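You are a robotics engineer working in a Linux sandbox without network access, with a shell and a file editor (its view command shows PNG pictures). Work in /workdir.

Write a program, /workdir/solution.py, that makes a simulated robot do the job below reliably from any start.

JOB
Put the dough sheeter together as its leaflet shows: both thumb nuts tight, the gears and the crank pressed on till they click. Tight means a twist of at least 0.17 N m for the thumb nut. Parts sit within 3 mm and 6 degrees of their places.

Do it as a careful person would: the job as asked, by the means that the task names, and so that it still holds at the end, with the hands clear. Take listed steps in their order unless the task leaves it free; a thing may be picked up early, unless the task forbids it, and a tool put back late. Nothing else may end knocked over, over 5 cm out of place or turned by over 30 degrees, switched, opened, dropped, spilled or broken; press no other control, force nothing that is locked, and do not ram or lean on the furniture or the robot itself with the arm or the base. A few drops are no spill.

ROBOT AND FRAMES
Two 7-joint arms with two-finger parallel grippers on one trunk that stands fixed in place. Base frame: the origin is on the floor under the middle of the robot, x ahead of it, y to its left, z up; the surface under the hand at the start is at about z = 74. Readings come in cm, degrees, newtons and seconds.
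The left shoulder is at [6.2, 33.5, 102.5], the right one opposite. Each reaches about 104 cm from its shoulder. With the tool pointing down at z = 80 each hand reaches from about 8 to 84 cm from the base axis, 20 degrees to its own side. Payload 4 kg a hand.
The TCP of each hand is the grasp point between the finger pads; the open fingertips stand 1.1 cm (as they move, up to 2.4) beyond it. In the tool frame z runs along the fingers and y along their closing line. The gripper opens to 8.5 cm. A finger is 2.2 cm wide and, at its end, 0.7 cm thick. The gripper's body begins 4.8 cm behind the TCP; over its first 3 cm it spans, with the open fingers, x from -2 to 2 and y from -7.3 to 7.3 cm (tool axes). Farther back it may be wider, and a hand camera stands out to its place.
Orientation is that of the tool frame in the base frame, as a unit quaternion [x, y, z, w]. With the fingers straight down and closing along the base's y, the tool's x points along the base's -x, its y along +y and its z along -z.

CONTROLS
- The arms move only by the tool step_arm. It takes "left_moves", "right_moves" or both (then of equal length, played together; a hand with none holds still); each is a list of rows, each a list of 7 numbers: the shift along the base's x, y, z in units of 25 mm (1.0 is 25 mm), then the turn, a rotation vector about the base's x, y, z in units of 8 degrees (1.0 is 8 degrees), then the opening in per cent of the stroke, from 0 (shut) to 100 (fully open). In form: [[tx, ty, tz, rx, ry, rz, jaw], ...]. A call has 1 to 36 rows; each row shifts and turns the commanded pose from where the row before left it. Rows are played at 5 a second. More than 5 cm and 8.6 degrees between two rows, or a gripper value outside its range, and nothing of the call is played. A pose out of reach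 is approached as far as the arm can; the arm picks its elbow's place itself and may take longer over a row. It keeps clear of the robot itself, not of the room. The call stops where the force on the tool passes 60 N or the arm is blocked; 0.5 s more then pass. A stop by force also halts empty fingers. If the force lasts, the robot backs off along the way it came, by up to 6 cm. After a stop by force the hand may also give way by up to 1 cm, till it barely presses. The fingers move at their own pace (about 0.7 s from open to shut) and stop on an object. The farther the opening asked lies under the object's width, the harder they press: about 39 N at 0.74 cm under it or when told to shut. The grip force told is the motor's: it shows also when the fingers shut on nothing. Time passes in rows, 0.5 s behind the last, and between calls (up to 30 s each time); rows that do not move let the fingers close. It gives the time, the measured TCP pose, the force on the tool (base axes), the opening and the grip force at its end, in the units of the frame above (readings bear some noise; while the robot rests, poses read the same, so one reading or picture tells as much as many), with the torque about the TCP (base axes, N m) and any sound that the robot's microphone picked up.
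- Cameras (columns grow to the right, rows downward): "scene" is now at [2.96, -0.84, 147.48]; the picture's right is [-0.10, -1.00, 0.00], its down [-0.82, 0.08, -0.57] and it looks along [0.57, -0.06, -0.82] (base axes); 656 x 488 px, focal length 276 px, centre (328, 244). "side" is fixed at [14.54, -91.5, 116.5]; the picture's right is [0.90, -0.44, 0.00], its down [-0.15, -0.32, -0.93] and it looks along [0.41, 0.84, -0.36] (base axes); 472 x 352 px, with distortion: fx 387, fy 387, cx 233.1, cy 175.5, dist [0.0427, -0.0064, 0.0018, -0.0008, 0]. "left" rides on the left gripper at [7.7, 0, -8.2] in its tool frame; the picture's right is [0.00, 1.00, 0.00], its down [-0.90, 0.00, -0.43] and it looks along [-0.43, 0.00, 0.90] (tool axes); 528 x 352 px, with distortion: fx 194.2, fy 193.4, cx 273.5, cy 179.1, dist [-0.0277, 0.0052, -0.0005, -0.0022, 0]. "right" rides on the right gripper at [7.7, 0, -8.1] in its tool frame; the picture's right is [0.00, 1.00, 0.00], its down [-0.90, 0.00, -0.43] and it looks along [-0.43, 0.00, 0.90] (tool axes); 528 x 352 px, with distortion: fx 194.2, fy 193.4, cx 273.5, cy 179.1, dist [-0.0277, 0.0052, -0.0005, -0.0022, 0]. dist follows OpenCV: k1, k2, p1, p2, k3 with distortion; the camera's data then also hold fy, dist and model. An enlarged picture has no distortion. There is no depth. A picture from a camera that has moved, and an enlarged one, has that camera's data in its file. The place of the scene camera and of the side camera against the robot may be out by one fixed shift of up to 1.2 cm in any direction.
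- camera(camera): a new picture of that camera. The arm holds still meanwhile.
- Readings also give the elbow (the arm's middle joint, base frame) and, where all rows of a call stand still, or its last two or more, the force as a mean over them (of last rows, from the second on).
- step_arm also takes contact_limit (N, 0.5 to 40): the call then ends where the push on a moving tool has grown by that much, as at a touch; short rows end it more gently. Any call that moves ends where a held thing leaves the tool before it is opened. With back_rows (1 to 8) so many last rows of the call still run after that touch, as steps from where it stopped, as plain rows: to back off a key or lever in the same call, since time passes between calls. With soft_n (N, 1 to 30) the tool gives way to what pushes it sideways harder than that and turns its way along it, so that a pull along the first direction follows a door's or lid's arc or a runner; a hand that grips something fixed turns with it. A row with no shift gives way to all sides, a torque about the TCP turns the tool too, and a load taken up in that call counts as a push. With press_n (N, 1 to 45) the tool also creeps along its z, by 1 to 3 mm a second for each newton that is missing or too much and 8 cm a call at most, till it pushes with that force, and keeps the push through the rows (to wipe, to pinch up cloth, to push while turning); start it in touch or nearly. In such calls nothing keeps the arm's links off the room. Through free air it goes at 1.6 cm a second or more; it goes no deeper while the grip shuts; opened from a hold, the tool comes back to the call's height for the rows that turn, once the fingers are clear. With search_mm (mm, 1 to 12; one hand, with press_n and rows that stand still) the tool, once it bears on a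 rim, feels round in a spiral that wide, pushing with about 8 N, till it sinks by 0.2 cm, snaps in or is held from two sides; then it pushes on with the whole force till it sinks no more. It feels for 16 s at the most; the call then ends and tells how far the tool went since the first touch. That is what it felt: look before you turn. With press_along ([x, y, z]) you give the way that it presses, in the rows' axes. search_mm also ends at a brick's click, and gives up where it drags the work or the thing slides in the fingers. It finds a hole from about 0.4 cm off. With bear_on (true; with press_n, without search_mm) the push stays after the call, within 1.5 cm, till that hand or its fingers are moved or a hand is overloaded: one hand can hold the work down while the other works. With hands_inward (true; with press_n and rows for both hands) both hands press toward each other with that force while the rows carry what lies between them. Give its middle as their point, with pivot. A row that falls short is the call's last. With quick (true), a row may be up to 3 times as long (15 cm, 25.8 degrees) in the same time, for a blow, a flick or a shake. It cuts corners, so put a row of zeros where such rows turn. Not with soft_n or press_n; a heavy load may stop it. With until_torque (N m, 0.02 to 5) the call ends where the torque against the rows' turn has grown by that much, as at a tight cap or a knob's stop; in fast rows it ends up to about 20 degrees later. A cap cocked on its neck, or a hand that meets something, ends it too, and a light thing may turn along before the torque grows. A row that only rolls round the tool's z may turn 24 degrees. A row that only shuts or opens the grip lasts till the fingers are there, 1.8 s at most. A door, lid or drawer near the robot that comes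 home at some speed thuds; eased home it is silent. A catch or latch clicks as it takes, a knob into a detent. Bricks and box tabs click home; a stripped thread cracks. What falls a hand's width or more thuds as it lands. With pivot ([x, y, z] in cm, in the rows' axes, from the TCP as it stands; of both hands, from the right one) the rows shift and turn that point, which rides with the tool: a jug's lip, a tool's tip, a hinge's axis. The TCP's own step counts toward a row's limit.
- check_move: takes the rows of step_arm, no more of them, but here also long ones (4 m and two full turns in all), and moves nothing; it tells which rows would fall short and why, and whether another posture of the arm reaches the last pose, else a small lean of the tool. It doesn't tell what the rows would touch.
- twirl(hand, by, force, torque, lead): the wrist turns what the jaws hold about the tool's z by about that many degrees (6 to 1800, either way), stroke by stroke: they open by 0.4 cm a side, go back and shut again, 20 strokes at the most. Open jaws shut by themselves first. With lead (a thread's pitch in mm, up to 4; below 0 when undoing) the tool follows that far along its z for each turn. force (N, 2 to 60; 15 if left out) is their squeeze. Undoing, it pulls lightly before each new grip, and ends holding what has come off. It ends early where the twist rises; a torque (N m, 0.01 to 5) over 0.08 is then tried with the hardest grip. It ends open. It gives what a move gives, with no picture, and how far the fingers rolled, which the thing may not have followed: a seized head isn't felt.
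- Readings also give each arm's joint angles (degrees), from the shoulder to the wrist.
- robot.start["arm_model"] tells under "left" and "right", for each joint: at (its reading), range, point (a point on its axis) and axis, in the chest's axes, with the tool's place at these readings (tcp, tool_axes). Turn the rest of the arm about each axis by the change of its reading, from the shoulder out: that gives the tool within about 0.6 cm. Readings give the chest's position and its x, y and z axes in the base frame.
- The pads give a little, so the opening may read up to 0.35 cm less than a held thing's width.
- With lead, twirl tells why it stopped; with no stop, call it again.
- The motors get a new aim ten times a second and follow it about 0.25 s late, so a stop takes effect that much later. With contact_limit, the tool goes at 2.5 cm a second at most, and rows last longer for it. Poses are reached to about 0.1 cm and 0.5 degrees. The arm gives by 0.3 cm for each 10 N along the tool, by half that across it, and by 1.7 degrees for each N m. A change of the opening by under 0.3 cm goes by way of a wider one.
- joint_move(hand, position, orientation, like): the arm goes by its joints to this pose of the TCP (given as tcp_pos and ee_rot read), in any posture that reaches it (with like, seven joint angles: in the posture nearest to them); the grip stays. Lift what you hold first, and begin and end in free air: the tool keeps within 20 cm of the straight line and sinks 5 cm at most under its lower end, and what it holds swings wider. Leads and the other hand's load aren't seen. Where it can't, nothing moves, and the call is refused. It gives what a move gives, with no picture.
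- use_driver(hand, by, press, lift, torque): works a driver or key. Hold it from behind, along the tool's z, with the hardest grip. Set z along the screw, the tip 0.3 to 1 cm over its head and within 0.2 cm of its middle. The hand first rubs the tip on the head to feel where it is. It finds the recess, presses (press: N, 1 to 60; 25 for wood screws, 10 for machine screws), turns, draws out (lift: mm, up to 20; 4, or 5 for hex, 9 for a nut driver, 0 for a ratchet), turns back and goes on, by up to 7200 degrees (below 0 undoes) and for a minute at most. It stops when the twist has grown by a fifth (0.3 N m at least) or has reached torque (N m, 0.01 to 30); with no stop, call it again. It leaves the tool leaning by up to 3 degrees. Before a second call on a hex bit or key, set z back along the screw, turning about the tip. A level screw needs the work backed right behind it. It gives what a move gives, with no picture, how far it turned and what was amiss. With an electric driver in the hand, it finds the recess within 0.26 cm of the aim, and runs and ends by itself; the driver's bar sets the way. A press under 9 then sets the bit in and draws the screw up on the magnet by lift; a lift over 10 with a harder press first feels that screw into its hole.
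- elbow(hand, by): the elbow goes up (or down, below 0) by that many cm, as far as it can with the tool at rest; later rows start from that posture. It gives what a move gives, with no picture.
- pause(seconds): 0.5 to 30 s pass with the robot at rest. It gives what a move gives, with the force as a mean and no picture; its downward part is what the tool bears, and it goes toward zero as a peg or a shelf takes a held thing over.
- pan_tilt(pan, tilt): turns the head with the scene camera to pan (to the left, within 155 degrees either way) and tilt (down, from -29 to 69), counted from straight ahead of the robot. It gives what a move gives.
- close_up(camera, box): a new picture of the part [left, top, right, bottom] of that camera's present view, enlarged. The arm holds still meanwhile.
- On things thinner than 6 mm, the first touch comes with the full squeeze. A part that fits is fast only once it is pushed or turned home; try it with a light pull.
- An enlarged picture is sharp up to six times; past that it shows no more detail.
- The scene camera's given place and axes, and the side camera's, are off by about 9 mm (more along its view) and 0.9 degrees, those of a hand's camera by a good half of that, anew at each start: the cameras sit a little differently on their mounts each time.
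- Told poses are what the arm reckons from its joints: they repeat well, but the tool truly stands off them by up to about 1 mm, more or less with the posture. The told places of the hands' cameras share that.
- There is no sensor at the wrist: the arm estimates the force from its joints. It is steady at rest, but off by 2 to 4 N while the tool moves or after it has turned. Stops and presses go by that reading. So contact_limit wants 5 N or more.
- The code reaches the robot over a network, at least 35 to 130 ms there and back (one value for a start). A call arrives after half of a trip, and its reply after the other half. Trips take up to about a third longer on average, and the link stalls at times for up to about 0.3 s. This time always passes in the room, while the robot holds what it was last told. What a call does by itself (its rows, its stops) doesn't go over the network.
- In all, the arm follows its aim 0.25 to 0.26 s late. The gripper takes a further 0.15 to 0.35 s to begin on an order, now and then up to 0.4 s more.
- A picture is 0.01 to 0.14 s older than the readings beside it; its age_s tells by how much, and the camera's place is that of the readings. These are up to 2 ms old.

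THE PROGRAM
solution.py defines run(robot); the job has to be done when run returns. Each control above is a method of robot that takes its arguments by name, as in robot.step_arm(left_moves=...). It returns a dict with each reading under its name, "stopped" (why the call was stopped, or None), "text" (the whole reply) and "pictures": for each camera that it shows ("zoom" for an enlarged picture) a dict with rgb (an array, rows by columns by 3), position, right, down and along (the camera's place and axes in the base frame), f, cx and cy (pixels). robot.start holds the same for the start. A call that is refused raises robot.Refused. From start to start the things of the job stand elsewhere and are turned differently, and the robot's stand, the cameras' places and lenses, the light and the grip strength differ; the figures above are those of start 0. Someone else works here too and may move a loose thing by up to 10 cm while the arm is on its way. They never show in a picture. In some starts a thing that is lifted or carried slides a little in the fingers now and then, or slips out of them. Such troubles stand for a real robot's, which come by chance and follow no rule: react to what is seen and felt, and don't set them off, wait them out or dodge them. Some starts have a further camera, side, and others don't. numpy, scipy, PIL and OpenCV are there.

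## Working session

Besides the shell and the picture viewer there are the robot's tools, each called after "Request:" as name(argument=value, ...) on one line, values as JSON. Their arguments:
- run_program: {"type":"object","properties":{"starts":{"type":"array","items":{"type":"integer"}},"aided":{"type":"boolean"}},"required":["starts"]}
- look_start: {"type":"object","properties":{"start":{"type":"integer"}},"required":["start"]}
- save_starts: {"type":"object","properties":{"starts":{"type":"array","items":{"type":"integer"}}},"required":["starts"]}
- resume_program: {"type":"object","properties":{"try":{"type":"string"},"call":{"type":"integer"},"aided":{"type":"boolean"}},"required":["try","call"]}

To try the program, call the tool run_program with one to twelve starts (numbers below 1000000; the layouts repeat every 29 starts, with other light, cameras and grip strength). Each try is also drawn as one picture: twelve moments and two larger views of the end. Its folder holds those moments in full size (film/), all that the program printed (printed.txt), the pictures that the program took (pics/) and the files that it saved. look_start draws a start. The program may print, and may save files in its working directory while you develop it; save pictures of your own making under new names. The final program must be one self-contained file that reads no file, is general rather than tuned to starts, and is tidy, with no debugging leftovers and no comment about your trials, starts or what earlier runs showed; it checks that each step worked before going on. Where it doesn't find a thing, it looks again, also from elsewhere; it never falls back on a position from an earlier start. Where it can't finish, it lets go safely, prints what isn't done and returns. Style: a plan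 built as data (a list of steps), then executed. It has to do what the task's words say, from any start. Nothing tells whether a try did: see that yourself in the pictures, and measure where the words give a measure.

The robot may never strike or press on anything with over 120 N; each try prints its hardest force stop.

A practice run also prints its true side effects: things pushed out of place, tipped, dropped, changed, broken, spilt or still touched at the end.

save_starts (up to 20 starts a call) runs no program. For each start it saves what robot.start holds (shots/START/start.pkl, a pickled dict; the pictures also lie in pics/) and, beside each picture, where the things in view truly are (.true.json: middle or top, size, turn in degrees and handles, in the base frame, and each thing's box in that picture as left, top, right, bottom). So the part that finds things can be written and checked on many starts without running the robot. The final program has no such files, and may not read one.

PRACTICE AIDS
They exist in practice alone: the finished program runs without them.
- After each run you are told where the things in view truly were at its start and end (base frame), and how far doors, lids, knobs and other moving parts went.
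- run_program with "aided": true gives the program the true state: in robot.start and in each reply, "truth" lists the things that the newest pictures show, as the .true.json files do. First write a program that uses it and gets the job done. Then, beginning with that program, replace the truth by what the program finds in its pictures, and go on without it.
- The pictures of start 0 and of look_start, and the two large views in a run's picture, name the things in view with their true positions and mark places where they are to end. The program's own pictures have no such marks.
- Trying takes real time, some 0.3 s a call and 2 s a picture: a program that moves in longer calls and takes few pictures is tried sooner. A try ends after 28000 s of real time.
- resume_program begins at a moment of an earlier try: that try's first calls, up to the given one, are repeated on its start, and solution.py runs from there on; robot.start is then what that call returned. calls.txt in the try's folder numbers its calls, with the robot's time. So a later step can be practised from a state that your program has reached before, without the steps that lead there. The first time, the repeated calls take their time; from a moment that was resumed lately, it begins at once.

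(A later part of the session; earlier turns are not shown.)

View /workdir/runs/021_start3/film.png

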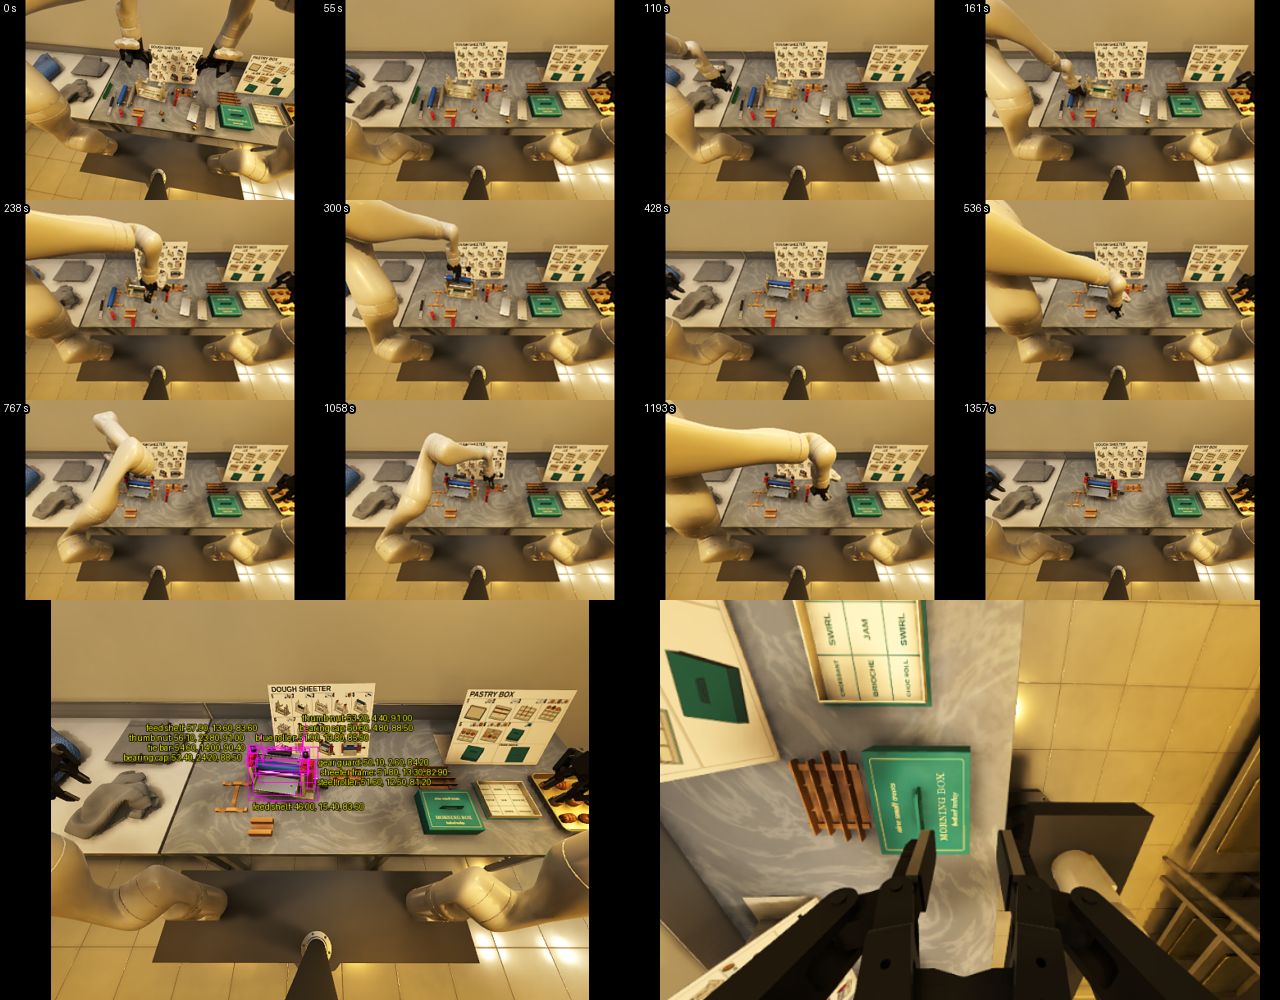

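```bash
cd /workdir && wc -l src/*.py && cat src/00_head.py src/10_geom.py src/20_parts.py
```

```text
   17 src/00_head.py
  205 src/10_geom.py
  202 src/20_parts.py
  189 src/30_fit.py
  190 src/40_find.py
   84 src/50_arm.py
  192 src/60_route.py
  223 src/65_robot.py
  185 src/70_bench.py
  491 src/75_fitter.py
   54 src/80_plan.py
 2032 total
"""Put the dough sheeter together as its leaflet shows.

Lengths are in cm, angles in degrees; a pose is a 4 x 4 matrix. Every part is
described by a few convex solids. The same solids serve to find the part in a
picture (its edges are fitted to the picture's) and to keep the hands clear.
The job itself is the list PLAN near the end of the file.
"""
import functools
import itertools
import math
from dataclasses import dataclass, field, replace

import cv2
import numpy as np
from scipy.spatial import ConvexHull, KDTree
from scipy.spatial.transform import Rotation


# ---------------------------------------------------------------------------
# Poses and solids
# ---------------------------------------------------------------------------

X, Y, Z = np.eye(3)


def unit(v):
    v = np.asarray(v, float)
    return v / np.maximum(np.linalg.norm(v, axis=-1, keepdims=True), 1e-12)


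def pose(place=(0, 0, 0), axes=np.eye(3)):
    matrix = np.eye(4)
    matrix[:3, :3], matrix[:3, 3] = axes, place
    return matrix


def shift(x=0.0, y=0.0, z=0.0):
    return pose((x, y, z))


def turn(vector):
    """The pose that turns by a rotation vector."""
    return pose(axes=cv2.Rodrigues(np.radians(np.asarray(vector, float)))[0])


def turn_about(point, vector):
    return pose(point) @ turn(vector) @ pose(-np.asarray(point))


def turn_of(matrix):
    return np.degrees(Rotation.from_matrix(matrix[:3, :3]).as_rotvec())


def inverse(matrix):
    back = matrix[:3, :3].T
    return pose(-back @ matrix[:3, 3], back)


def apply(matrix, points):
    return np.asarray(points) @ matrix[:3, :3].T + matrix[:3, 3]


def nudge(six):
    """The pose of a shift (first three) and a rotation vector (last three)."""
    return pose(six[:3]) @ turn(six[3:])


def difference(a, b):
    """Shift and turn that lead from pose a to pose b, in the axes of a."""
    step = inverse(a) @ b
    return np.r_[step[:3, 3], turn_of(step)]


def distance(a, b):
    """How far apart two poses are, and by what angle."""
    six = difference(a, b)
    return np.linalg.norm(six[:3]), np.linalg.norm(six[3:])


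def heading(vector):
    return np.degrees(np.arctan2(vector[1], vector[0]))


def span(extent):
    return (-extent, extent) if np.isscalar(extent) else extent


def grid(xs, ys, zs):
    return np.array(list(itertools.product(xs, ys, zs)), float)


def box(x, y, z):
    """Corners of a box; each extent is (low, high) or a half width."""
    return grid(span(x), span(y), span(z))


def rounded(x, y, z, radius):
    """A box with rounded edges."""
    corners = box(x, y, z)
    outward = np.sign(corners - corners.mean(0)) * radius
    return np.vstack([corners + outward * (unit(way) - 1) for way in box(*[(0, 1)] * 3)[1:]])


def prism(axis, extent, outline):
    """A convex outline drawn out along an axis (0, 1 or 2)."""
    outline = np.array(outline, float)
    return np.vstack([np.insert(outline, axis, end, axis=1) for end in span(extent)])


def lathe(axis, centre, profile, sides=24):
    """A turned solid; the profile lists (place along the axis, radius)."""
    angles = np.arange(sides) * 2 * np.pi / sides
    circle = np.c_[np.cos(angles), np.sin(angles)]
    return np.vstack([np.insert(circle * r + centre, axis, at, axis=1) for at, r in profile])


def rim(axis, centre, at, radius, way=1):
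    """The mouth of a round hole, and the way it opens."""
    return lathe(axis, centre, [(at, radius)], 16), np.eye(3)[axis] * way


def mirrored(axis, solids):
    flip = np.where(np.arange(3) == axis, -1, 1)
    return list(solids) + [solid * flip for solid in solids]


def both_sides(outline):
    return list(outline) + [(-u, v) for u, v in outline]


class Shape:
    """Convex solids with points sampled along their edges.

    rims are the mouths of holes, as (ring of points, the way the hole opens).
    bulk are solids that hide and block, but whose edges are not looked for.
    """

    def __init__(self, solids, rims=(), bulk=(), spacing=0.25):
        self.solids = list(solids) + list(bulk)
        self.vertices = np.vstack(self.solids)
        hulls = [ConvexHull(solid) for solid in self.solids]
        self.planes = [np.unique(hull.equations.round(5), axis=0) for hull in hulls]
        self.low = np.array([solid.min(0) for solid in self.solids])
        self.high = np.array([solid.max(0) for solid in self.solids])
        self.corners = box(*zip(self.low.min(0), self.high.max(0)))
        self.middle = self.corners.mean(0)
        self.radius = np.linalg.norm(self.corners[0] - self.middle)
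        edges = [edge for hull in hulls[:len(solids)] for edge in self.hull_edges(hull)]
        for ring, normal in rims:
            edges += [(a, b, normal, normal, True) for a, b in zip(ring, np.roll(ring, 1, 0))]
        rows = []
        for a, b, one, other, sharp in edges:
            count = max(1, round(np.linalg.norm(b - a) / spacing))
            piece = (b - a) / count
            rows += [np.r_[a + (k + 0.5) * piece, piece, one, other, sharp] for k in range(count)]
        rows = np.array(rows).reshape(-1, 13)
        rows = rows[self.shows(rows[:, :3], unit(rows[:, 3:6]), rows[:, 6:9], rows[:, 12] > 0)]
        self.points, self.pieces = rows[:, :3], rows[:, 3:6]
        self.feelers = np.vstack([self.vertices, self.points[np.unique(
            np.floor(self.points / 0.45), axis=0, return_index=True)[1]]])
        self.faces, self.sharp = (rows[:, 6:9], rows[:, 9:12]), rows[:, 12] > 0

    @staticmethod
    def hull_edges(hull):
        for face, neighbours in enumerate(hull.neighbors):
            for corner, other in enumerate(neighbours):
                normals = hull.equations[[face, other], :3]
                bend = normals[0] @ normals[1]
                if face < other and bend < 0.9999:
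                    a, b = hull.points[np.delete(hull.simplices[face], corner)]
                    yield a, b, normals[0], normals[1], bend < 0.6

    def shows(self, points, along, normal, sharp):
        """Tell real edges from those buried in a neighbouring solid or flush with it."""
        angles = np.radians(np.arange(7.5, 360, 15))
        across = np.cross(along, normal)
        around = np.array([points + 0.02 * (np.cos(a) * normal + np.sin(a) * across)
                           for a in angles])
        filled = (self.clearance(around.reshape(-1, 3), 0.1) < 0).reshape(len(angles), -1).sum(0)
        touched = sum((points @ p[:, :3].T + p[:, 3]).max(1) < 0.01 for p in self.planes)
        return (touched < 2) | ((filled < 22) & (abs(filled - 12) > 2) & sharp)

    def clearance(self, points, cap):
        """How far each point is outside (below zero: inside), up to cap."""
        def within(places, low, high):
            return np.flatnonzero(((places > low[:, None] - cap) & (places < high[:, None] + cap)).all(0))

        gaps, points = np.full(len(points), float(cap)), np.ascontiguousarray(points.T)
        near = within(points, self.corners[0], self.corners[-1])
        if len(near):
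            points = points.take(near, 1)
            around = ((self.low - cap < points.max(1)) & (self.high + cap > points.min(1))).all(1)
            for k in np.flatnonzero(around):
                close, planes = within(points, self.low[k], self.high[k]), self.planes[k]
                outside = (planes[:, :3] @ points.take(close, 1) + planes[:, 3:]).max(0)
                gaps[near[close]] = np.minimum(gaps[near[close]], outside)
        return gaps

    def hides(self, eye, points, margin):
        """Which points are hidden from the eye by the solids, grown by margin."""
        hidden = np.zeros(len(points), bool)
        rays = points - eye
        lengths = np.linalg.norm(rays, axis=1)
        centres = (self.low + self.high) / 2 - eye
        radii = np.linalg.norm(self.high - self.low, axis=1) / 2 + 2 * abs(margin)
        ahead = (rays / lengths[:, None]) @ centres.T
        near = ((centres ** 2).sum(1) - ahead ** 2 < radii ** 2) & (ahead - radii < lengths[:, None])
        for k in np.flatnonzero(near.any(0)):
            which, planes = np.flatnonzero(near[:, k] & ~hidden), self.planes[k]
            rate = planes[:, :3] @ rays[which].T + 1e-12
            crossing = -(planes[:, :3] @ eye + planes[:, 3] - margin)[:, None] / rate
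            enters = np.where(rate < 0, crossing, 0).max(0, initial=0)
            leaves = np.where(rate > 0, crossing, 1).min(0, initial=1)
            hidden[which] = enters < leaves
        return hidden

    def edges_seen(self, eye):
        """Indices of the edge points that show from the eye."""
        one, other = (((eye - self.points) * normal).sum(1) > 0 for normal in self.faces)
        which = np.flatnonzero((one != other) | (one & self.sharp))
        return which[~self.hides(eye, self.points[which], -0.015)]



# ---------------------------------------------------------------------------
# The things on the table
# ---------------------------------------------------------------------------
# A part's axes are those of the frame once it is fitted: x along the rollers
# toward the gears, z up.

TABLE = 74.0


@dataclass
class Grip:
    """Where the pads may take a part: about a point, closing along an axis."""
    point: tuple
    axis: np.ndarray
    width: float
    depths: tuple           # how far the fingertips may go past the point, best first
    cost: float = 0.0


@dataclass(eq=False)
class Kind:
    name: str
    shape: Shape
    colour: str = None
    painted: int = None     # so many of the first solids have that colour (None: all)
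    count: int = 1
    ups: tuple = (Z,)       # which of its directions may point up when it lies still
    symmetries: tuple = (np.eye(4),)
    grips: tuple = ()
    racked: float = 0.0     # how high its rack holds it
    phases: tuple = (np.eye(4),)    # turns that change its look, but not how it lies
    swing: float = 360      # within what angle it may be turned on the table
    tip: Shape = None       # what tells its one end from the other
    plain: float = 0.33     # how well it fits a close view at the least


@dataclass(eq=False)
class Thing:
    kind: Kind
    pose: np.ndarray
    seat: np.ndarray = None     # its pose in the frame, once it is fitted
    way: np.ndarray = None      # the way to draw it out, if it sticks short of its seat
    studied: bool = False       # it has just been seen from close by

    @property
    def middle(self):
        return apply(self.pose, self.kind.shape.middle)

    @property
    def loose(self):
        """Whether it is a part that still has to be fitted."""
        return bool(self.kind.grips) and self.seat is None


def about(axis, count):
    return [turn(axis * 360 * k / count) for k in range(count)]


def frame_shape():
    def cheek(outline):
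        return prism(0, (9.2, 10.4), outline)

    def flank(z):
        return np.interp(z, (1.45, 14.6), (6.1, 4.0)), z

    prong = [cheek([(0.45, 6.5), flank(6.5), flank(6.8), (0.75, 6.8)]),
             cheek([(0.75, 6.8), flank(6.8), flank(8.2), (0.92, 8.2), (0.75, 7.8)]),
             cheek([(1.25, 8.2), flank(8.2), flank(14.6), (1.425, 14.6), (1.25, 14.2)]),
             box((4.72, 9.2), (3.32, 4.89), (7.86, 8.58)),
             box((4.72, 6.48), (4.89, 8.78), (7.86, 8.58))]
    end = mirrored(1, prong) + [cheek(both_sides([flank(1.45), flank(6.5)])),
                                box((8.2, 8.38), 1.3, (1.45, 2.2))]
    base = [rounded((-11.2, 13.6), 6.2, (0, 1.45), 0.25), box((10.6, 13.39), 3.26, (1.45, 4.0)),
            box((10.6, 10.75), 3.09, (4.0, 4.92)), box((13.21, 13.39), 3.09, (4.0, 4.92)),
            *mirrored(1, [box(8.38, (1.3, 1.46), (1.45, 2.2)),
                          box((10.6, 13.39), (3.09, 3.26), (4.0, 4.92))])]
    pins = [lathe(2, (9.8, -2.7), [(14.6, 0.39), (15.48, 0.39), (15.72, 0.25)], 16),
            lathe(2, (9.8, 2.7), [(14.6, 0.39), (17.9, 0.39)], 16),
            *mirrored(1, [lathe(2, (5.6, 6), [(8.58, 0.293), (9.4, 0.293), (9.62, 0.15)], 16)])]
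    return Shape(mirrored(0, end) + base + mirrored(0, pins), spacing=0.4)


def roller_kind(name, colour, seat, collar=(), stub=()):
    body = [lathe(0, (0, 0), [(-8.7, 1.9), (-8.6, 2), (8.6, 2), (8.7, 1.9)]),
            lathe(0, (0, 0), [(-10.8, 0.6), (-10.7, 0.7), (11.1, 0.7)], 16), *collar]
    tip = [lathe(0, (0, 0), [(11.1, seat), (12.33, seat), (12.43, seat - 0.1)], 16), *stub]
    return Kind(name, Shape(body + tip), colour, 1, symmetries=about(X, 36), racked=0.5, tip=Shape(tip, bulk=body),
                grips=[Grip((x, 0, 0), Y, 4.0, (1.4, 0.9), abs(x)) for x in (0.2, 2, -2)])


def gear_kind(name, colour, bore):
    tooth = prism(0, 0.6, both_sides([(0.2, 1.98), (0.105, 2.22)]))
    shape = Shape([lathe(0, (0, 0), [(-0.6, 2), (0.6, 2)], 40)] + [apply(a, tooth) for a in about(X, 20)],
                  [rim(0, (0, 0), 0.6 * way, bore, way) for way in (1, -1)])
    return Kind(name, shape, colour, ups=(Z, X), racked=0.3, phases=about(X, 120)[:6],
                symmetries=[a @ b for a in about(X, 20) for b in about(Z, 2)],
                grips=[Grip((x, 0, 0), Y, 4.44, (0.8, 0.5), cost)
                       for x, cost in ((0.45, 0), (0.7, 1), (0, 0.3))])


FRAME = Kind("frame", frame_shape(), "cream", 32)
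CHANNEL = Kind("frame's channel", Shape([box(4, 1.46, (1.45, 2.2))]), symmetries=about(Z, 2),
               grips=[Grip((x, 0, 1.85), Y, 2.92, (0.22,), x / 3) for x in (0, 2, 3)])
SCRAPER = Kind(
    "scraper",
    Shape([prism(0, 8, both_sides([(1.1, 0), (1.1, 0.82), (0.38, 1.12)])),
           prism(0, 8, both_sides([(0.38, 1.12), (0.38, 2.95), (0.08, 3.6)]))]),
    "green", ups=(Z, (0, 0.947, -0.32)), symmetries=about(Z, 2),
    grips=[Grip((x, 0, 2.2), Y, 0.76, (0.75, 0.35), x / 3) for x in (0, 2, 4)])
STEEL_ROLLER = roller_kind("steel roller", None, 0.6, [lathe(0, (0, 0), [(-9.13, 0.94), (9.13, 0.94)], 16)],
                           [lathe(0, (0, 0), [(12.43, 0.4), (14.8, 0.4), (14.9, 0.3)], 16)])
BLUE_ROLLER = roller_kind("blue roller", "blue", 0.5)
BLOCK = Kind(
    "bearing block",
    Shape([box(1, 1.2, (0, 2.56))] + mirrored(1, [
        prism(0, 1, [(0.45, 2.56), (1.2, 2.56), (1.2, 2.87), (0.74, 2.87)]),
        prism(0, 1, [(0.74, 2.87), (1.2, 2.87), (1.2, 3.67), (0.92, 3.67), (0.74, 3.33)]),
        *mirrored(0, [box((0.645, 1), (1.2, 1.6), (0, 3.67))])])),
    "yellow", count=2, ups=(Z, X, Y, -Z), symmetries=about(Z, 2),
    grips=[Grip((0, 0, 2.2), X, 2.0, (0.8, 0.4)), Grip((0, 0, 1.8), Y, 3.2, (0.8, 0.4, 0), 2)])
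SHELF = Kind(
    "feed shelf",
    Shape([box(7.955, 3.47, (0, 0.257))]
          + mirrored(0, [prism(0, (7.955, 8.18), both_sides([(3.47, 0), (3.47, 1.23), (2.73, 2)]))]),
          [rim(2, (x, 0), z, 0.39, way) for x in (5.6, -5.6) for z, way in ((0.257, 1), (0, -1))]),
    count=2, ups=(Z, -Z), symmetries=about(Z, 2),
    grips=[Grip((8.07, y, 1.2), X, 0.23, (0.7, 0.35, 0), abs(y)) for y in (0, 0.6, -0.6, 1.2, -1.2)])
CAP = Kind(
    "bearing cap",
    Shape([box(1, 3.6, (2.36, 3)), box(0.57, 1.16, (0, 2.36)), box(0.97, 0.95, (3, 4.38))],
          [rim(2, (0, y), z, 0.46, way) for y in (2.7, -2.7) for z, way in ((3, 1), (2.36, -1))]),
    "red", count=2, ups=(Z, (0, 0.695, 0.719), X, -Z, (0, 0.48, -0.88)), symmetries=about(Z, 2), racked=0.6,
    grips=[Grip((0, 0, 3.2), X, 2.0, (0.75, 0.35)), Grip((0, 0, 2.68), Y, 7.2, (0.6, 0.1, -0.2), 2)])
TIE_BAR = Kind(
    "tie bar",
    Shape([rounded(4.5, 0.88, (0.3, 2.25), 0.42), box(10.87, 0.98, (0, 0.78))],
          [rim(2, (x, 0), z, 0.46, way) for x in (9.8, -9.8) for z, way in ((0.78, 1), (0, -1))]),
    "black", 1, ups=(Z, Y, -Z), symmetries=about(Z, 2),
    grips=[Grip((x, 0, 1.4), Y, 1.76, (0.45, 0.15), x / 2) for x in (0, 2.5)])
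NUT = Kind(
    "thumb nut",
    Shape([lathe(2, (0, 0), [(0.51, 1.1), (0.61, 1.2), (1.82, 1.2), (1.92, 1.1)]),
           lathe(2, (0, 0), [(0, 0.77), (0.51, 0.77)], 16)],
          [rim(2, (0, 0), 1.92, 0.43), rim(2, (0, 0), 0, 0.43, -1)]),
    "black", 1, count=2, ups=(Z, X, -Z), symmetries=about(Z, 24), plain=0.45,
    grips=[Grip((0, 0, 1.3), Y, 2.4, (0.4,))])
BRASS_GEAR = gear_kind("brass gear", "yellow", 0.635)
BLACK_GEAR = gear_kind("black gear", "black", 0.535)
GUARD = Kind(
    "gear guard",
    Shape([box((0.69, 0.94), 2.88, (3.9, 10.1)), box(0.94, 2.88, (10.1, 10.34)),
           rounded(0.49, 1.5, (10.11, 12.39), 0.28),
           *mirrored(1, [box((-0.94, 0.69), (2.63, 2.88), (0, 10.1)),
                         box((0.69, 0.94), (0.56, 2.88), (0, 3.9))])]),
    "red", ups=(Z, X, -X, Y),
    grips=[Grip((0.4, 0, 11.4), Y, 3.0, (0.8, 0.4)), Grip((0, 0, 11.4), X, 0.98, (0.8, 0.4), 0.5),
           Grip((0, 0, 8.5), Y, 5.76, (0.6, 0, -0.3), 2)])
CRANK = Kind(
    "crank",
    Shape([lathe(0, (5, 0), [(2.13, 0.58), (2.65, 1), (5.38, 1), (5.65, 0.89), (5.76, 0.62)]),
           lathe(0, (0, 0), [(0, 1), (1.67, 1)]),
           prism(0, (1.67, 2.13), [(y, side * z) for side in (1, -1) for y, z in
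                                   ((-0.57, 0.76), (-0.17, 0.92), (4.85, 0.92), (5.77, 0.5))])],
          [rim(0, (0, 0), 0, 0.6, -1)]),
    "black", 1, ups=(Z, -Z), grips=[Grip((4.1, 5, 0), Y, 2.0, (0.65, 0.3))])

LEAFLET = Kind(
    "leaflet",
    Shape([apply(shift(z=0.53) @ turn(30 * Y), box((0, 0.2), 21, (0, 30)))],
          bulk=[box((0.5, 16), 21, (0, 0.5))], spacing=0.6), "cream", swing=90)
BOX_LID = Kind("box lid", Shape([box(8.6, 9.9, (0, 4.8))], bulk=[box(0.5, 4.2, (4.8, 8.2))], spacing=0.5),
               "teal", symmetries=about(Z, 2))
DIVIDERS = Kind(
    "divider rack",
    Shape([box((x - 0.2, x + 0.2), y, (0.5, 3)) for x, y in ((-4.5, 9.2), (-1.5, 9.2), (1.5, 7.5), (4.5, 7.5))],
          bulk=[box(6.3, 6.5, (0, 1.5))], spacing=0.5), "yellow")
ROLLER_RACK = Kind(
    "roller rack",
    Shape([box(5.5, 0.78, (0, 0.5))] + mirrored(0, [
        prism(0, (5.5, 7), both_sides([(3.4, 0), (1.75, 1.4)])),
        *mirrored(1, [prism(0, (5.5, 7), [(3.6, 0), (6.2, 0), (6.2, 1.4), (5.25, 1.4)])])])),
    "yellow", symmetries=about(Z, 2))
CAP_RACK = Kind("cap rack", Shape([box(1.5, 4.26, (0, 0.6))] + mirrored(0, [box((1.5, 3.26), 4.26, (0, 2.94))])),
                "yellow", symmetries=about(Z, 2))
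GEAR_RACK = Kind(
    "gear rack",
    Shape([box(3.8, (-8.1, 6.93), (0, 0.34)),
           *[box(2, (y - 0.2, y + 0.2), (0.34, 1.5)) for y in (-0.85, 0.85, 3.95, 5.65)],
           *[box(3.2, (y, y + 0.17), (0.34, 1.2)) for y in (-6.6, -4.37)],
           *mirrored(0, [box((3.03, 3.2), (-6.43, -4.37), (0.34, 1.2))])]), "yellow")

# Where one thing lies from another while the parts are in their racks.
IN_GEAR_RACK = [shift(0.1, y, 2.52) @ turn(90 * Z) for y in (0, 4.8)]
HOMES = {(BLACK_GEAR, GEAR_RACK): IN_GEAR_RACK, (BRASS_GEAR, GEAR_RACK): IN_GEAR_RACK,
         (STEEL_ROLLER, BLUE_ROLLER): [shift(y=y) @ way for y in (7, -7) for way in about(Z, 2)],
         (ROLLER_RACK, BLUE_ROLLER): [shift(0, y, -2.5) for y in (3.5, -3.5)]}

# In the order in which they are looked for: what is found explains its part of the picture.
KINDS = [LEAFLET, BOX_LID, BLUE_ROLLER, STEEL_ROLLER, GUARD, DIVIDERS, GEAR_RACK, CAP_RACK,
         ROLLER_RACK, SCRAPER, SHELF, TIE_BAR, CAP, CRANK, BLACK_GEAR, BRASS_GEAR, BLOCK, NUT]
```

```bash
cd /workdir && cat src/75_fitter.py
```

```text
# ---------------------------------------------------------------------------
# Carrying out the steps
# ---------------------------------------------------------------------------

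ATTEMPTS = 7
TOUCH = 7               # N
PITCH = 0.125           # of the studs' thread
TIGHT = 0.25            # N m
SHORTEST_STROKE = 8     # poses


class Fitter:
    def __init__(self, robot):
        self.link, self.bench = Link(robot), Bench()
        self.head = Head(self.link)
        self.hands = {name: Hand(self.link, name) for name in HANDS}
        self.hand = self.hands["left"]

    def carry_out(self, step):
        """Do a step, trying again after each setback; tells whether it got done."""
        for _ in range(ATTEMPTS):
            try:
                step.action(self, step)
                return True
            except Setback as setback:
                print(f"Setback ({step.text}): {setback}")
                if isinstance(setback, Missing):
                    self.bench.things.remove(setback.thing)
                    self.bench.missed.append(setback.thing)
        return False

    def stand_down(self):
        """Set down what is still held, and take the hands away."""
        try:
            if self.hand.held:
                self.set_down()
            self.use(None)
        except Setback as setback:
            print("The hands stay where they are:", setback)

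    def use(self, name):
        """Park the other hand and work with this one; with None both are parked."""
        for hand in self.hands.values():
            if hand.name != name and distance(hand.tool, hand.rest)[0] > 1:
                hand.travel(hand.rest, self.bench.things)
        self.hand = self.hands.get(name, self.hand)
        return self.hand

    # -- Looking --

    def overview(self):
        self.use(None)
        table = box(*zip(TABLE_LOW, TABLE_HIGH), (TABLE, TABLE))
        return self.head.look(np.vstack([table, (TABLE_HIGH[0] + BACK_ROW[0], 0, TABLE + 27)]))

    def view_of(self, point, radius, names=None, focal=190, suits=lambda tool: True):
        """Take a hand's camera over a point and look at what lies round it."""
        for name in names or sorted(HANDS, key=lambda name: name != self.hand.name)[:1 if self.hand.held else 2]:
            tool = next(filter(suits, self.hands[name].viewpoints(point, self.bench.things)), None)
            if tool is not None:
                self.use(name).travel(tool, self.bench.things)
                if not self.hand.held and self.hand.opening < STROKE:
                    self.hand.set_jaws(STROKE)
                return self.hand.look(point + lathe(2, (0, 0), [(0, radius)]), focal)
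        raise Setback("no hand can look there")

    def calibrate(self, name):
        """Find how a hand's camera sits, from views of the frame at both ends and turned about."""
        bench, hand, sightings = self.bench, self.hands[name], []
        frame = Belief(None, (2, 2, 0, 0, 0, 5))
        for end, least_turn in ((6, 0), (-6, 0), (0, 115)):
            before = hand.tool
            view = self.view_of(apply(bench.frame.pose, (end, 0, 3)), 23, [name], 330,
                                lambda tool: distance(before, tool)[1] >= least_turn)
            if not bench.find_frame(Search(view), bench.frame.middle[:2] - 12, bench.frame.middle[:2] + 12):
                raise Setback("the hand's camera does not show the frame")
            if not sightings:
                frame.pose = frame.prior = on_table(bench.frame.pose)
            view.carrier = Belief(view.carrier.pose, (0.04,) * 6)
            view.carrier.pose = frame.pose @ inverse(bench.frame.pose) @ view.carrier.prior
            sightings.append(Sighting(view, FRAME.shape, [frame]))
        fit(sightings, [frame, hand.mount] + [sighting.view.carrier for sighting in sightings], (0.6, 0.4, 0.25, 0.12))
        bench.place_frame(frame.pose)
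        if min(fit([sighting], [], [0.12]) for sighting in sightings) < LEAST_MERIT:
            hand.mount.pose = CAMERA_MOUNT
            raise Setback("the views of the frame do not agree")

    def survey(self, step):
        self.bench = bench = Bench()
        for hand in self.hands.values():
            if distance(hand.tool, hand.rest)[0] > 1:
                hand.follow([shift(z=max(0, TABLE + 38 - hand.aim[2, 3])) @ hand.aim])
        search = Search(self.overview())
        bench.add_found(search, LEAFLET, TABLE_LOW + BACK_ROW, TABLE_HIGH + BACK_ROW)
        if not bench.find_frame(search, TABLE_LOW, TABLE_HIGH):
            raise Setback("the frame is not to be seen")
        from_afar = bench.frame.pose
        for name in reversed(HANDS):
            self.calibrate(name)
        self.head.align(search.view, from_afar, bench.frame.pose)
        bench.things = [bench.frame]
        for kind in KINDS:
            bench.add_found(search, kind, *np.array([TABLE_LOW, TABLE_HIGH]) + BACK_ROW * (kind is LEAFLET))

    def seek(self, kind):
        """Look for a thing: where it was last, then from the head, then all over the table."""
        bench = self.bench

        def shows(view, low, high):
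            if kind is FRAME:
                return bench.find_frame(Search(view), low, high)
            return bench.add_found(Search(view), kind, low, high)

        def shows_near(place):
            try:
                view = self.view_of(np.r_[place[:2], TABLE], 21, focal=450)
            except Missing:
                raise
            except Setback:
                return False
            return shows(view, place[:2] - 19, place[:2] + 19)

        last = [thing.middle for thing in [bench.frame] + bench.missed if thing.kind is kind][-1:]
        behind_frame = bench.frame.middle * [1.25, 1.25, 0]
        cells = sorted(grid((35, 60, 75), (-45, -22, 0, 22, 45), [0]), key=lambda at: np.linalg.norm(at - behind_frame))
        if not (any(map(shows_near, last)) or shows(self.overview(), TABLE_LOW, TABLE_HIGH)
                or any(map(shows_near, [behind_frame] + cells))):
            raise Setback(f"the {kind.name} is not to be seen")

    def inspect(self, thing, name=None):
        view = self.view_of(thing.middle, thing.kind.shape.radius + 7, name and [name, *HANDS])
        if self.bench.study(view, thing) < thing.kind.plain:
            raise Missing(thing, "is not where it seemed to be")
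        if thing.kind.tip:
            thing.pose = max((thing.pose @ way for way in about(Z, 2)), key=lambda where: self.tip_merit(thing, where))
        thing.studied = True

    def tip_merit(self, thing, where):
        """How plainly an enlarged picture shows a roller's long end where that pose would have it."""
        tip = thing.kind.tip
        view = self.hand.look(apply(where, tip.points))
        return best_fit(view, tip, [(where, where, (0.12, 0.1, 0.1, 0, 0, 0), 0)], self.bench.screens(thing))[0]

    def sight(self, points):
        """Measure both the frame and the part in the hand, from where the hand is."""
        hand, thing = self.hand, self.hand.held
        thing.pose = hand.tool @ hand.hold
        view = hand.look(np.vstack([points, apply(thing.pose, thing.kind.shape.corners + box(1, 1, 1))]))
        self.bench.track_hold(view, hand)
        if not self.bench.track_frame(view):
            self.seek(FRAME)
            raise Setback("the frame is not where it was")

    # -- Taking parts up and setting them down --

    def seat_berth(self, step):
        frame = self.bench.frame.pose
        return Berth([frame @ seat for seat in step.seats], frame[:3, :3] @ step.way, seated=True)

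    def route(self, thing, berths, things=None):
        """The best way to take a thing from where it lies to the berths."""
        source = Berth([thing.pose @ symmetry for symmetry in thing.kind.symmetries])
        if thing.way is not None:
            source.way, source.seated = thing.way, True
        return best_route(thing.kind, [*berths, source], things or self.bench.others(thing),
                          {name: 1.5 * (name != self.hand.name) for name in HANDS})

    def onward(self, berth, roughly=False):
        """The best way to bring what is in the hand to a berth; roughly takes no heed of how it has slid."""
        hand = self.hand
        length, angle = distance(hand.grasp.pose, inverse(hand.hold))
        grasp = hand.grasp if roughly or (length < 0.3 and angle < 4) else replace(hand.grasp, pose=inverse(hand.hold))
        route = best_route(hand.held.kind, [berth], self.bench.others(hand.held), {hand.name: 0}, [grasp])
        return route.visits[0] if route and not route.blockers else None

    def pick(self, thing, route):
        """Take a thing up. Gives False, with the hand empty, if it turns out to lie otherwise."""
        hand, visit, kind = self.use(route.hand), route.visits[-1], thing.kind
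        hand.travel(visit.empty[-1], self.bench.things)
        hand.opening, hand.way_out, thing.studied = visit.opening, visit.empty, False
        hand.go(beyond(visit.empty, STAND_OFF)[::-1])
        view = hand.look(apply(thing.pose, kind.shape.corners + box(1.5, 1.5, 1.5)))
        if self.bench.settle(view, thing) < LEAST_MERIT:
            return False
        where = nearest([thing.pose @ symmetry for symmetry in kind.symmetries], visit.pose)
        move = where @ inverse(visit.pose)
        length, angle = distance(visit.empty[0], move @ visit.empty[0])
        if length > 0.6 or angle > 7:
            thing.studied = True
            return False
        hand.way_out = [move @ tool for tool in visit.empty]
        goal = hand.way_out[0]
        hand.go([goal @ shift(z=-STAND_OFF)])
        hand.follow([goal], 0.5, contact_limit=TOUCH + 1)
        if distance(hand.tool, goal)[0] > 0.4:
            raise Setback(f"the fingers met something on the way to the {kind.name}")
        x, _, z = difference(hand.tool, goal)[:3]
        hand.set_jaws(0)
        if not max(route.grasp.width - 0.45, 0.1) < hand.width < route.grasp.width + 0.25:
            hand.set_jaws(visit.opening)
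            raise Setback(f"the fingers did not close properly on the {kind.name}")
        hand.held, hand.grasp, hand.hold = thing, route.grasp, shift(x, 0, z) @ inverse(route.grasp.pose)
        hand.tries, thing.way = 0, None
        hand.way_out = [pose((tool - visit.empty[0])[:3, 3]) @ pose(goal[:3, 3], (move @ tool)[:3, :3])
                        for tool in visit.loaded]
        hand.withdraw()
        return True

    def fetch(self, thing, routes, depth=0):
        """Take a thing up by the first of the routes(thing) that exists, clearing what is in the way."""
        for _ in range(6):
            route = next(filter(None, routes(thing)), None)
            if not thing.studied:
                self.inspect(thing, route and route.hand)
            elif route is None or (route.blockers and depth > 1):
                return None
            elif route.blockers:
                self.move_aside(route.blockers[0], depth + 1)
                thing.studied = False
            elif self.pick(thing, route):
                return route
        raise Setback(f"the {thing.kind.name} could not be taken up")

    def let_go(self, visit):
        """Open the fingers and back them off."""
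        hand, thing = self.hand, self.hand.held
        thing.pose, hand.held = hand.tool @ hand.hold, None
        hand.way_out = [hand.aim @ inverse(visit.empty[0]) @ tool for tool in visit.empty]
        hand.set_jaws(visit.opening)
        hand.follow([hand.aim @ shift(z=-STAND_OFF)], 1.5)

    def set_down(self, spots=()):
        """Put what is in the hand on the table, on one of these spots if it can."""
        hand, thing = self.hand, self.hand.held
        choices = itertools.chain([spots], (self.bench.free_spots(thing, up) for up in thing.kind.ups))
        visits = (self.onward(Berth([spot @ s for spot in choice for s in thing.kind.symmetries]), roughly)
                  for choice in choices if choice for roughly in (False, True))
        visit = next(filter(None, visits), None)
        if visit is None:
            raise Setback(f"there is no place to set the {thing.kind.name} down")
        hand.travel(visit.loaded[-1], self.bench.things)
        hand.way_out = visit.loaded
        hand.go(beyond(visit.loaded, 5)[::-1])
        hand.follow([visit.loaded[0], shift(z=-1.2) @ visit.loaded[0]], 0.4, contact_limit=TOUCH)
        self.let_go(visit)

    def move_aside(self, thing, depth=0):
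        """Set a part down where there is room, lying so that it can go on to its seat if that can be had."""
        kind = thing.kind
        step = next(step for step in PLAN if step.kind is kind)
        last_leg = best_route(kind, [self.seat_berth(step)], self.as_built(step), dict.fromkeys(HANDS, 0))

        def routes(_):
            for onward, up in itertools.product((last_leg, None), kind.ups):
                spots = np.array([spot @ s for spot in self.bench.free_spots(thing, up) for s in kind.symmetries])
                if len(spots):
                    costs = strain(onward.hand, spots @ onward.grasp.pose) if onward else np.zeros(len(spots))
                    costs = costs.reshape(-1, len(kind.symmetries)).min(1).repeat(len(kind.symmetries))
                    yield self.route(thing, [Berth(spots, costs=costs)])

        route = self.fetch(thing, routes, depth)
        if route is None:
            thing.studied = False
            raise Setback(f"no grasp reaches the {kind.name}")
        self.set_down([route.visits[0].pose])

    # -- Getting ready --

    def as_built(self, until=None):
        """The fixed things, and the parts on their seats as they will be before a step."""
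        steps = itertools.takewhile(lambda step: step is not until, PLAN)
        return [thing for thing in self.bench.things if not thing.kind.grips] + [
            Thing(step.kind, self.bench.frame.pose @ step.seats[0], step.seats[0]) for step in steps if step.kind]

    def reaches(self, step):
        """Whether a hand will be able to do a step where the frame stands."""
        things = self.as_built(step)
        if step.action is Fitter.screw:
            return any(len(self.stroke(name, things[-1].pose, things[:-1])) >= SHORTEST_STROKE for name in HANDS)
        route = best_route(step.kind, [self.seat_berth(step)], things, dict.fromkeys(HANDS, 0))
        return route is not None and route.cost < 9

    def in_the_way(self, move):
        path = between(self.bench.frame.pose, pose(move) @ self.bench.frame.pose, 1)
        return [thing for thing in self.bench.others(self.bench.frame)
                if gap(FRAME.shape, path, thing, 1.5) < gap(FRAME.shape, self.bench.frame.pose, thing, 1.5) - 0.2]

    def needed_slide(self):
        """The smallest move of the frame after which the hands reach all its seats with room to spare."""
        bench, start = self.bench, self.bench.frame.pose
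        steps = sorted((step for step in PLAN[::-1] if step.kind), key=lambda step: step.action is Fitter.fit)

        def serves(move):
            bench.place_frame(pose(move) @ start)
            hitch = next((step for step in steps if not self.reaches(step)), None)
            steps.sort(key=lambda step: step is not hitch)
            bench.place_frame(start)
            return hitch is None

        if serves(0 * X):
            return 0 * X
        moves = sorted(grid(np.arange(-18, -1, 2), np.arange(-12, 13, 2), [0]), key=np.linalg.norm)
        front = np.min(bench.ground, 0)[0] - apply(start, FRAME.shape.corners)[:, 0].min() - 4
        return next((move for move in moves if move[0] > front and all(t.loose for t in self.in_the_way(move))
                     and serves(move - unit(move)) and serves(move)), 0 * X)

    def bring_near(self, step):
        """Slide the frame by its channel to where the hands can work on it, if they can't where it is."""
        bench = self.bench
        bench.slide = move = self.needed_slide()
        if not move.any():
            return
        for thing in self.in_the_way(move):
            if thing.loose and thing in self.in_the_way(move):
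                self.move_aside(thing)
        berth = Berth([bench.frame.pose @ way for way in CHANNEL.symmetries], seated=True)
        route = best_route(CHANNEL, [berth], bench.things, dict.fromkeys(HANDS, 0))
        if route is None:
            raise Setback("no hand reaches the frame's channel")
        hand, (visit,) = self.use(route.hand), route.visits
        hand.travel(visit.empty[-1], bench.things)
        hand.opening, hand.way_out = visit.opening, visit.empty
        hand.go(visit.empty[::-1], contact_limit=TOUCH + 2)
        hand.set_jaws(0)
        hand.follow([pose(move + 0.4 * unit(move)) @ hand.aim, pose(move) @ hand.aim], 0.3)
        hand.set_jaws(visit.opening)
        hand.way_out = [hand.aim @ inverse(visit.empty[0]) @ tool for tool in visit.empty]
        goal = pose(move) @ bench.frame.pose
        bench.place_frame(goal)
        self.seek(FRAME)
        bench.slide = 0 * X
        if distance(goal, bench.frame.pose)[0] > 0.8:
            raise Setback("the frame did not follow the hand")

    def make_room(self, step):
        """Move the parts that could not be reached once others are on the frame."""
        for later in PLAN[::-1]:
            for thing in self.bench.loose(later.kind) if later.action is Fitter.fit else ():
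                if gap(thing.kind.shape, thing.pose, self.bench.frame, 6.0) < 6:
                    route = self.route(thing, [], self.as_built(later))
                    if route is None or route.cost > 10:
                        self.move_aside(thing)

    # -- Fitting --

    def fit(self, step):
        """Fetch a part and bring it home."""
        for _ in range(4):
            if self.hand.held and self.hand.held.kind is not step.kind:
                self.set_down()
            if self.hand.held:
                return self.bring_home(step)
            if not self.bench.loose(step.kind):
                self.seek(step.kind)
            thing = self.handiest(step)
            if not self.fetch(thing, lambda part: [self.route(part, [self.seat_berth(step)])]):
                self.move_aside(thing)
        raise Setback(f"no grasp takes the {step.kind.name} to its seat")

    def handiest(self, step):
        def cost(thing):
            route = self.route(thing, [self.seat_berth(step)])
            return thing.way is None, route.cost if route else math.inf

        things = self.bench.loose(step.kind)
        return min(things, key=cost) if len(things) > 1 else things[0]

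    def bring_home(self, step):
        hand, bench, thing = self.hand, self.bench, self.hand.held
        for looked in (False, True):
            visit = self.onward(self.seat_berth(step))
            if visit is None or hand.tries > 1:
                self.set_down()
                raise Setback(f"the {thing.kind.name} could not reach its seat as it was held")
            if not looked or sum(distance(hand.aim, visit.loaded[-1])) > 6:
                hand.travel(visit.loaded[-1], bench.things)
            if not looked:
                self.sight(apply(bench.frame.pose, FRAME.shape.corners))
        seat = inverse(bench.frame.pose) @ visit.pose
        hand.way_out, hand.tries = visit.loaded, hand.tries + 1
        hand.go(beyond(visit.loaded, np.linalg.norm(step.way))[::-1], contact_limit=TOUCH + 2)
        self.sight(apply(visit.pose, thing.kind.shape.corners + box(4, 4, 1)))
        goal, way = bench.frame.pose @ seat @ inverse(hand.hold), bench.frame.pose[:3, :3] @ step.way
        hand.way_out = [goal @ inverse(visit.loaded[0]) @ tool for tool in visit.loaded]
        hand.go([pose(way) @ goal])
        self.feel_home(goal, unit(way), step.clicks)
        self.let_go(visit)
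        self.confirm(step, thing)

    def feel_home(self, goal, out, clicks):
        """Move in till the tool is at its goal, feeling round for the opening where the part bears on a rim."""
        hand, sounds = self.hand, len(self.link.sounds)

        def short():
            return (hand.tool - goal)[:3, 3] @ out

        def clicked():
            return any(word in str(self.link.sounds[sounds:]) for word in ("snap", "click"))

        for _ in range(4):
            hand.follow([pose(-(short() + 0.45) * out) @ hand.aim], 0.3, contact_limit=TOUCH)
            if short() < 0.15 and clicks and not clicked():
                hand.follow([pose(-0.6 * out) @ hand.aim], 0.15, contact_limit=14)
            if clicked() if clicks else short() < 0.15:
                return
            if short() < -0.25:
                raise Setback(f"the {hand.held.kind.name} did not click")
            hand.follow([hand.aim] * 3, press_n=9, search_mm=3, press_along=(-out).tolist())
        raise Setback(f"the {hand.held.kind.name} stopped {short():.1f} cm short of its seat")

    def confirm(self, step, thing):
        """Check in a picture that a part sits where it belongs."""
        bench = self.bench
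        view = self.hand.look(apply(thing.pose, thing.kind.shape.corners + box(5, 5, 5)))
        bench.track_frame(view)
        seat = nearest(step.seats, inverse(bench.frame.pose) @ thing.pose)
        way = bench.frame.pose[:3, :3] @ step.way
        length, angle = bench.seat_miss(view, thing, step.seats if step.spins else [seat], way)
        if step.clicks or (length < 0.28 and angle < 5.5):
            thing.seat = nearest(step.seats, inverse(bench.frame.pose) @ thing.pose)
            bench.place_frame(bench.frame.pose)
        else:
            thing.seat, thing.way, thing.studied = None, way, length < math.inf
            raise Setback(f"the {thing.kind.name} does not sit right")

    # -- Screwing --

    @staticmethod
    def stroke(name, nut, things):
        """The longest turn about a nut (given by its pose) that a hand can make in one go, as tool poses."""
        tools = [pose(apply(nut, (0, 0, 0.3 + fingertip(2.3)))) @ turn(-angle * Z) @ DOWN
                 for angle in range(0, 360, 20)]
        free = [leeway(name, [tool, tool @ shift(z=-2.5)]).min() > 0
                and all(gap(hand_shape(3.3), tool, thing) > LEAST_GAP for thing in things) for tool in tools]
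        runs = [[]]
        for tool, usable in 2 * list(zip(tools, free)):
            if not (usable and followable(name, runs[-1][-1:] + [tool])):
                runs.append([])
            runs[-1] += [tool] * bool(usable)
        return max(runs, key=len)

    def screw(self, step):
        """Run a nut down its stud in long, light strokes, and tighten it."""
        bench = self.bench
        nut = min((thing for thing in bench.things if thing.kind is step.kind),
                  key=lambda thing: distance(thing.pose, bench.frame.pose @ step.seats[0])[0])
        start = bench.frame.pose @ pose(step.way) @ step.seats[0]
        name, tools = max(((name, self.stroke(name, start, bench.others(nut))) for name in HANDS),
                          key=lambda option: len(option[1]) + 3 * (option[0] == self.hand.name))
        if len(tools) < SHORTEST_STROKE:
            raise Setback("no hand can turn the nut where it is")
        hand = self.use(name)
        way_in = [*hand.way_up(tools[0])[::-1], tools[0]]
        hand.travel(way_in[0], bench.things)
        hand.set_jaws(3.3)
        try:
            hand.go(way_in, contact_limit=TOUCH + 2)
            if nut.seat is not None:
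                nut.seat = None
                self.run_down(tools, 0.9 * 360 * step.way[2] / PITCH)
            hand.follow(tools[3:4], angle=24)
            self.tighten()
        finally:
            hand.way_out = [hand.aim, *hand.way_up(hand.aim)]
        hand.withdraw()
        self.confirm(step, nut)

    def run_down(self, tools, angle):
        hand = self.hand
        while angle > 40:
            stroke, hand.opening = tools[:1 + int(angle / 20)], 1.95
            stopped = hand.follow(stroke, angle=24, until_torque=0.45)["stopped"]
            if hand.width < 2.05:
                hand.set_jaws(3.3)
                raise Setback("the fingers find no nut on the stud")
            hand.opening = 3.3
            reached = np.argmin([distance(tool, hand.aim)[1] for tool in stroke])
            hand.follow([hand.aim, stroke[reached]])
            hand.follow(stroke[reached::-1], angle=24)
            angle = 0 if stopped else angle - 20 * reached

    def tighten(self):
        hand, stopped = self.hand, None
        for _ in range(5):
            stopped = stopped or self.link.call("twirl", hand=hand.name, by=720, force=20, torque=TIGHT,
                                                lead=4 * PITCH)["stopped"]
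        hand.aim, hand.opening = hand.tool, hand.width
        if "torque asked" not in (stopped or ""):
            raise Setback(f"the nut did not come tight: {stopped}")
```

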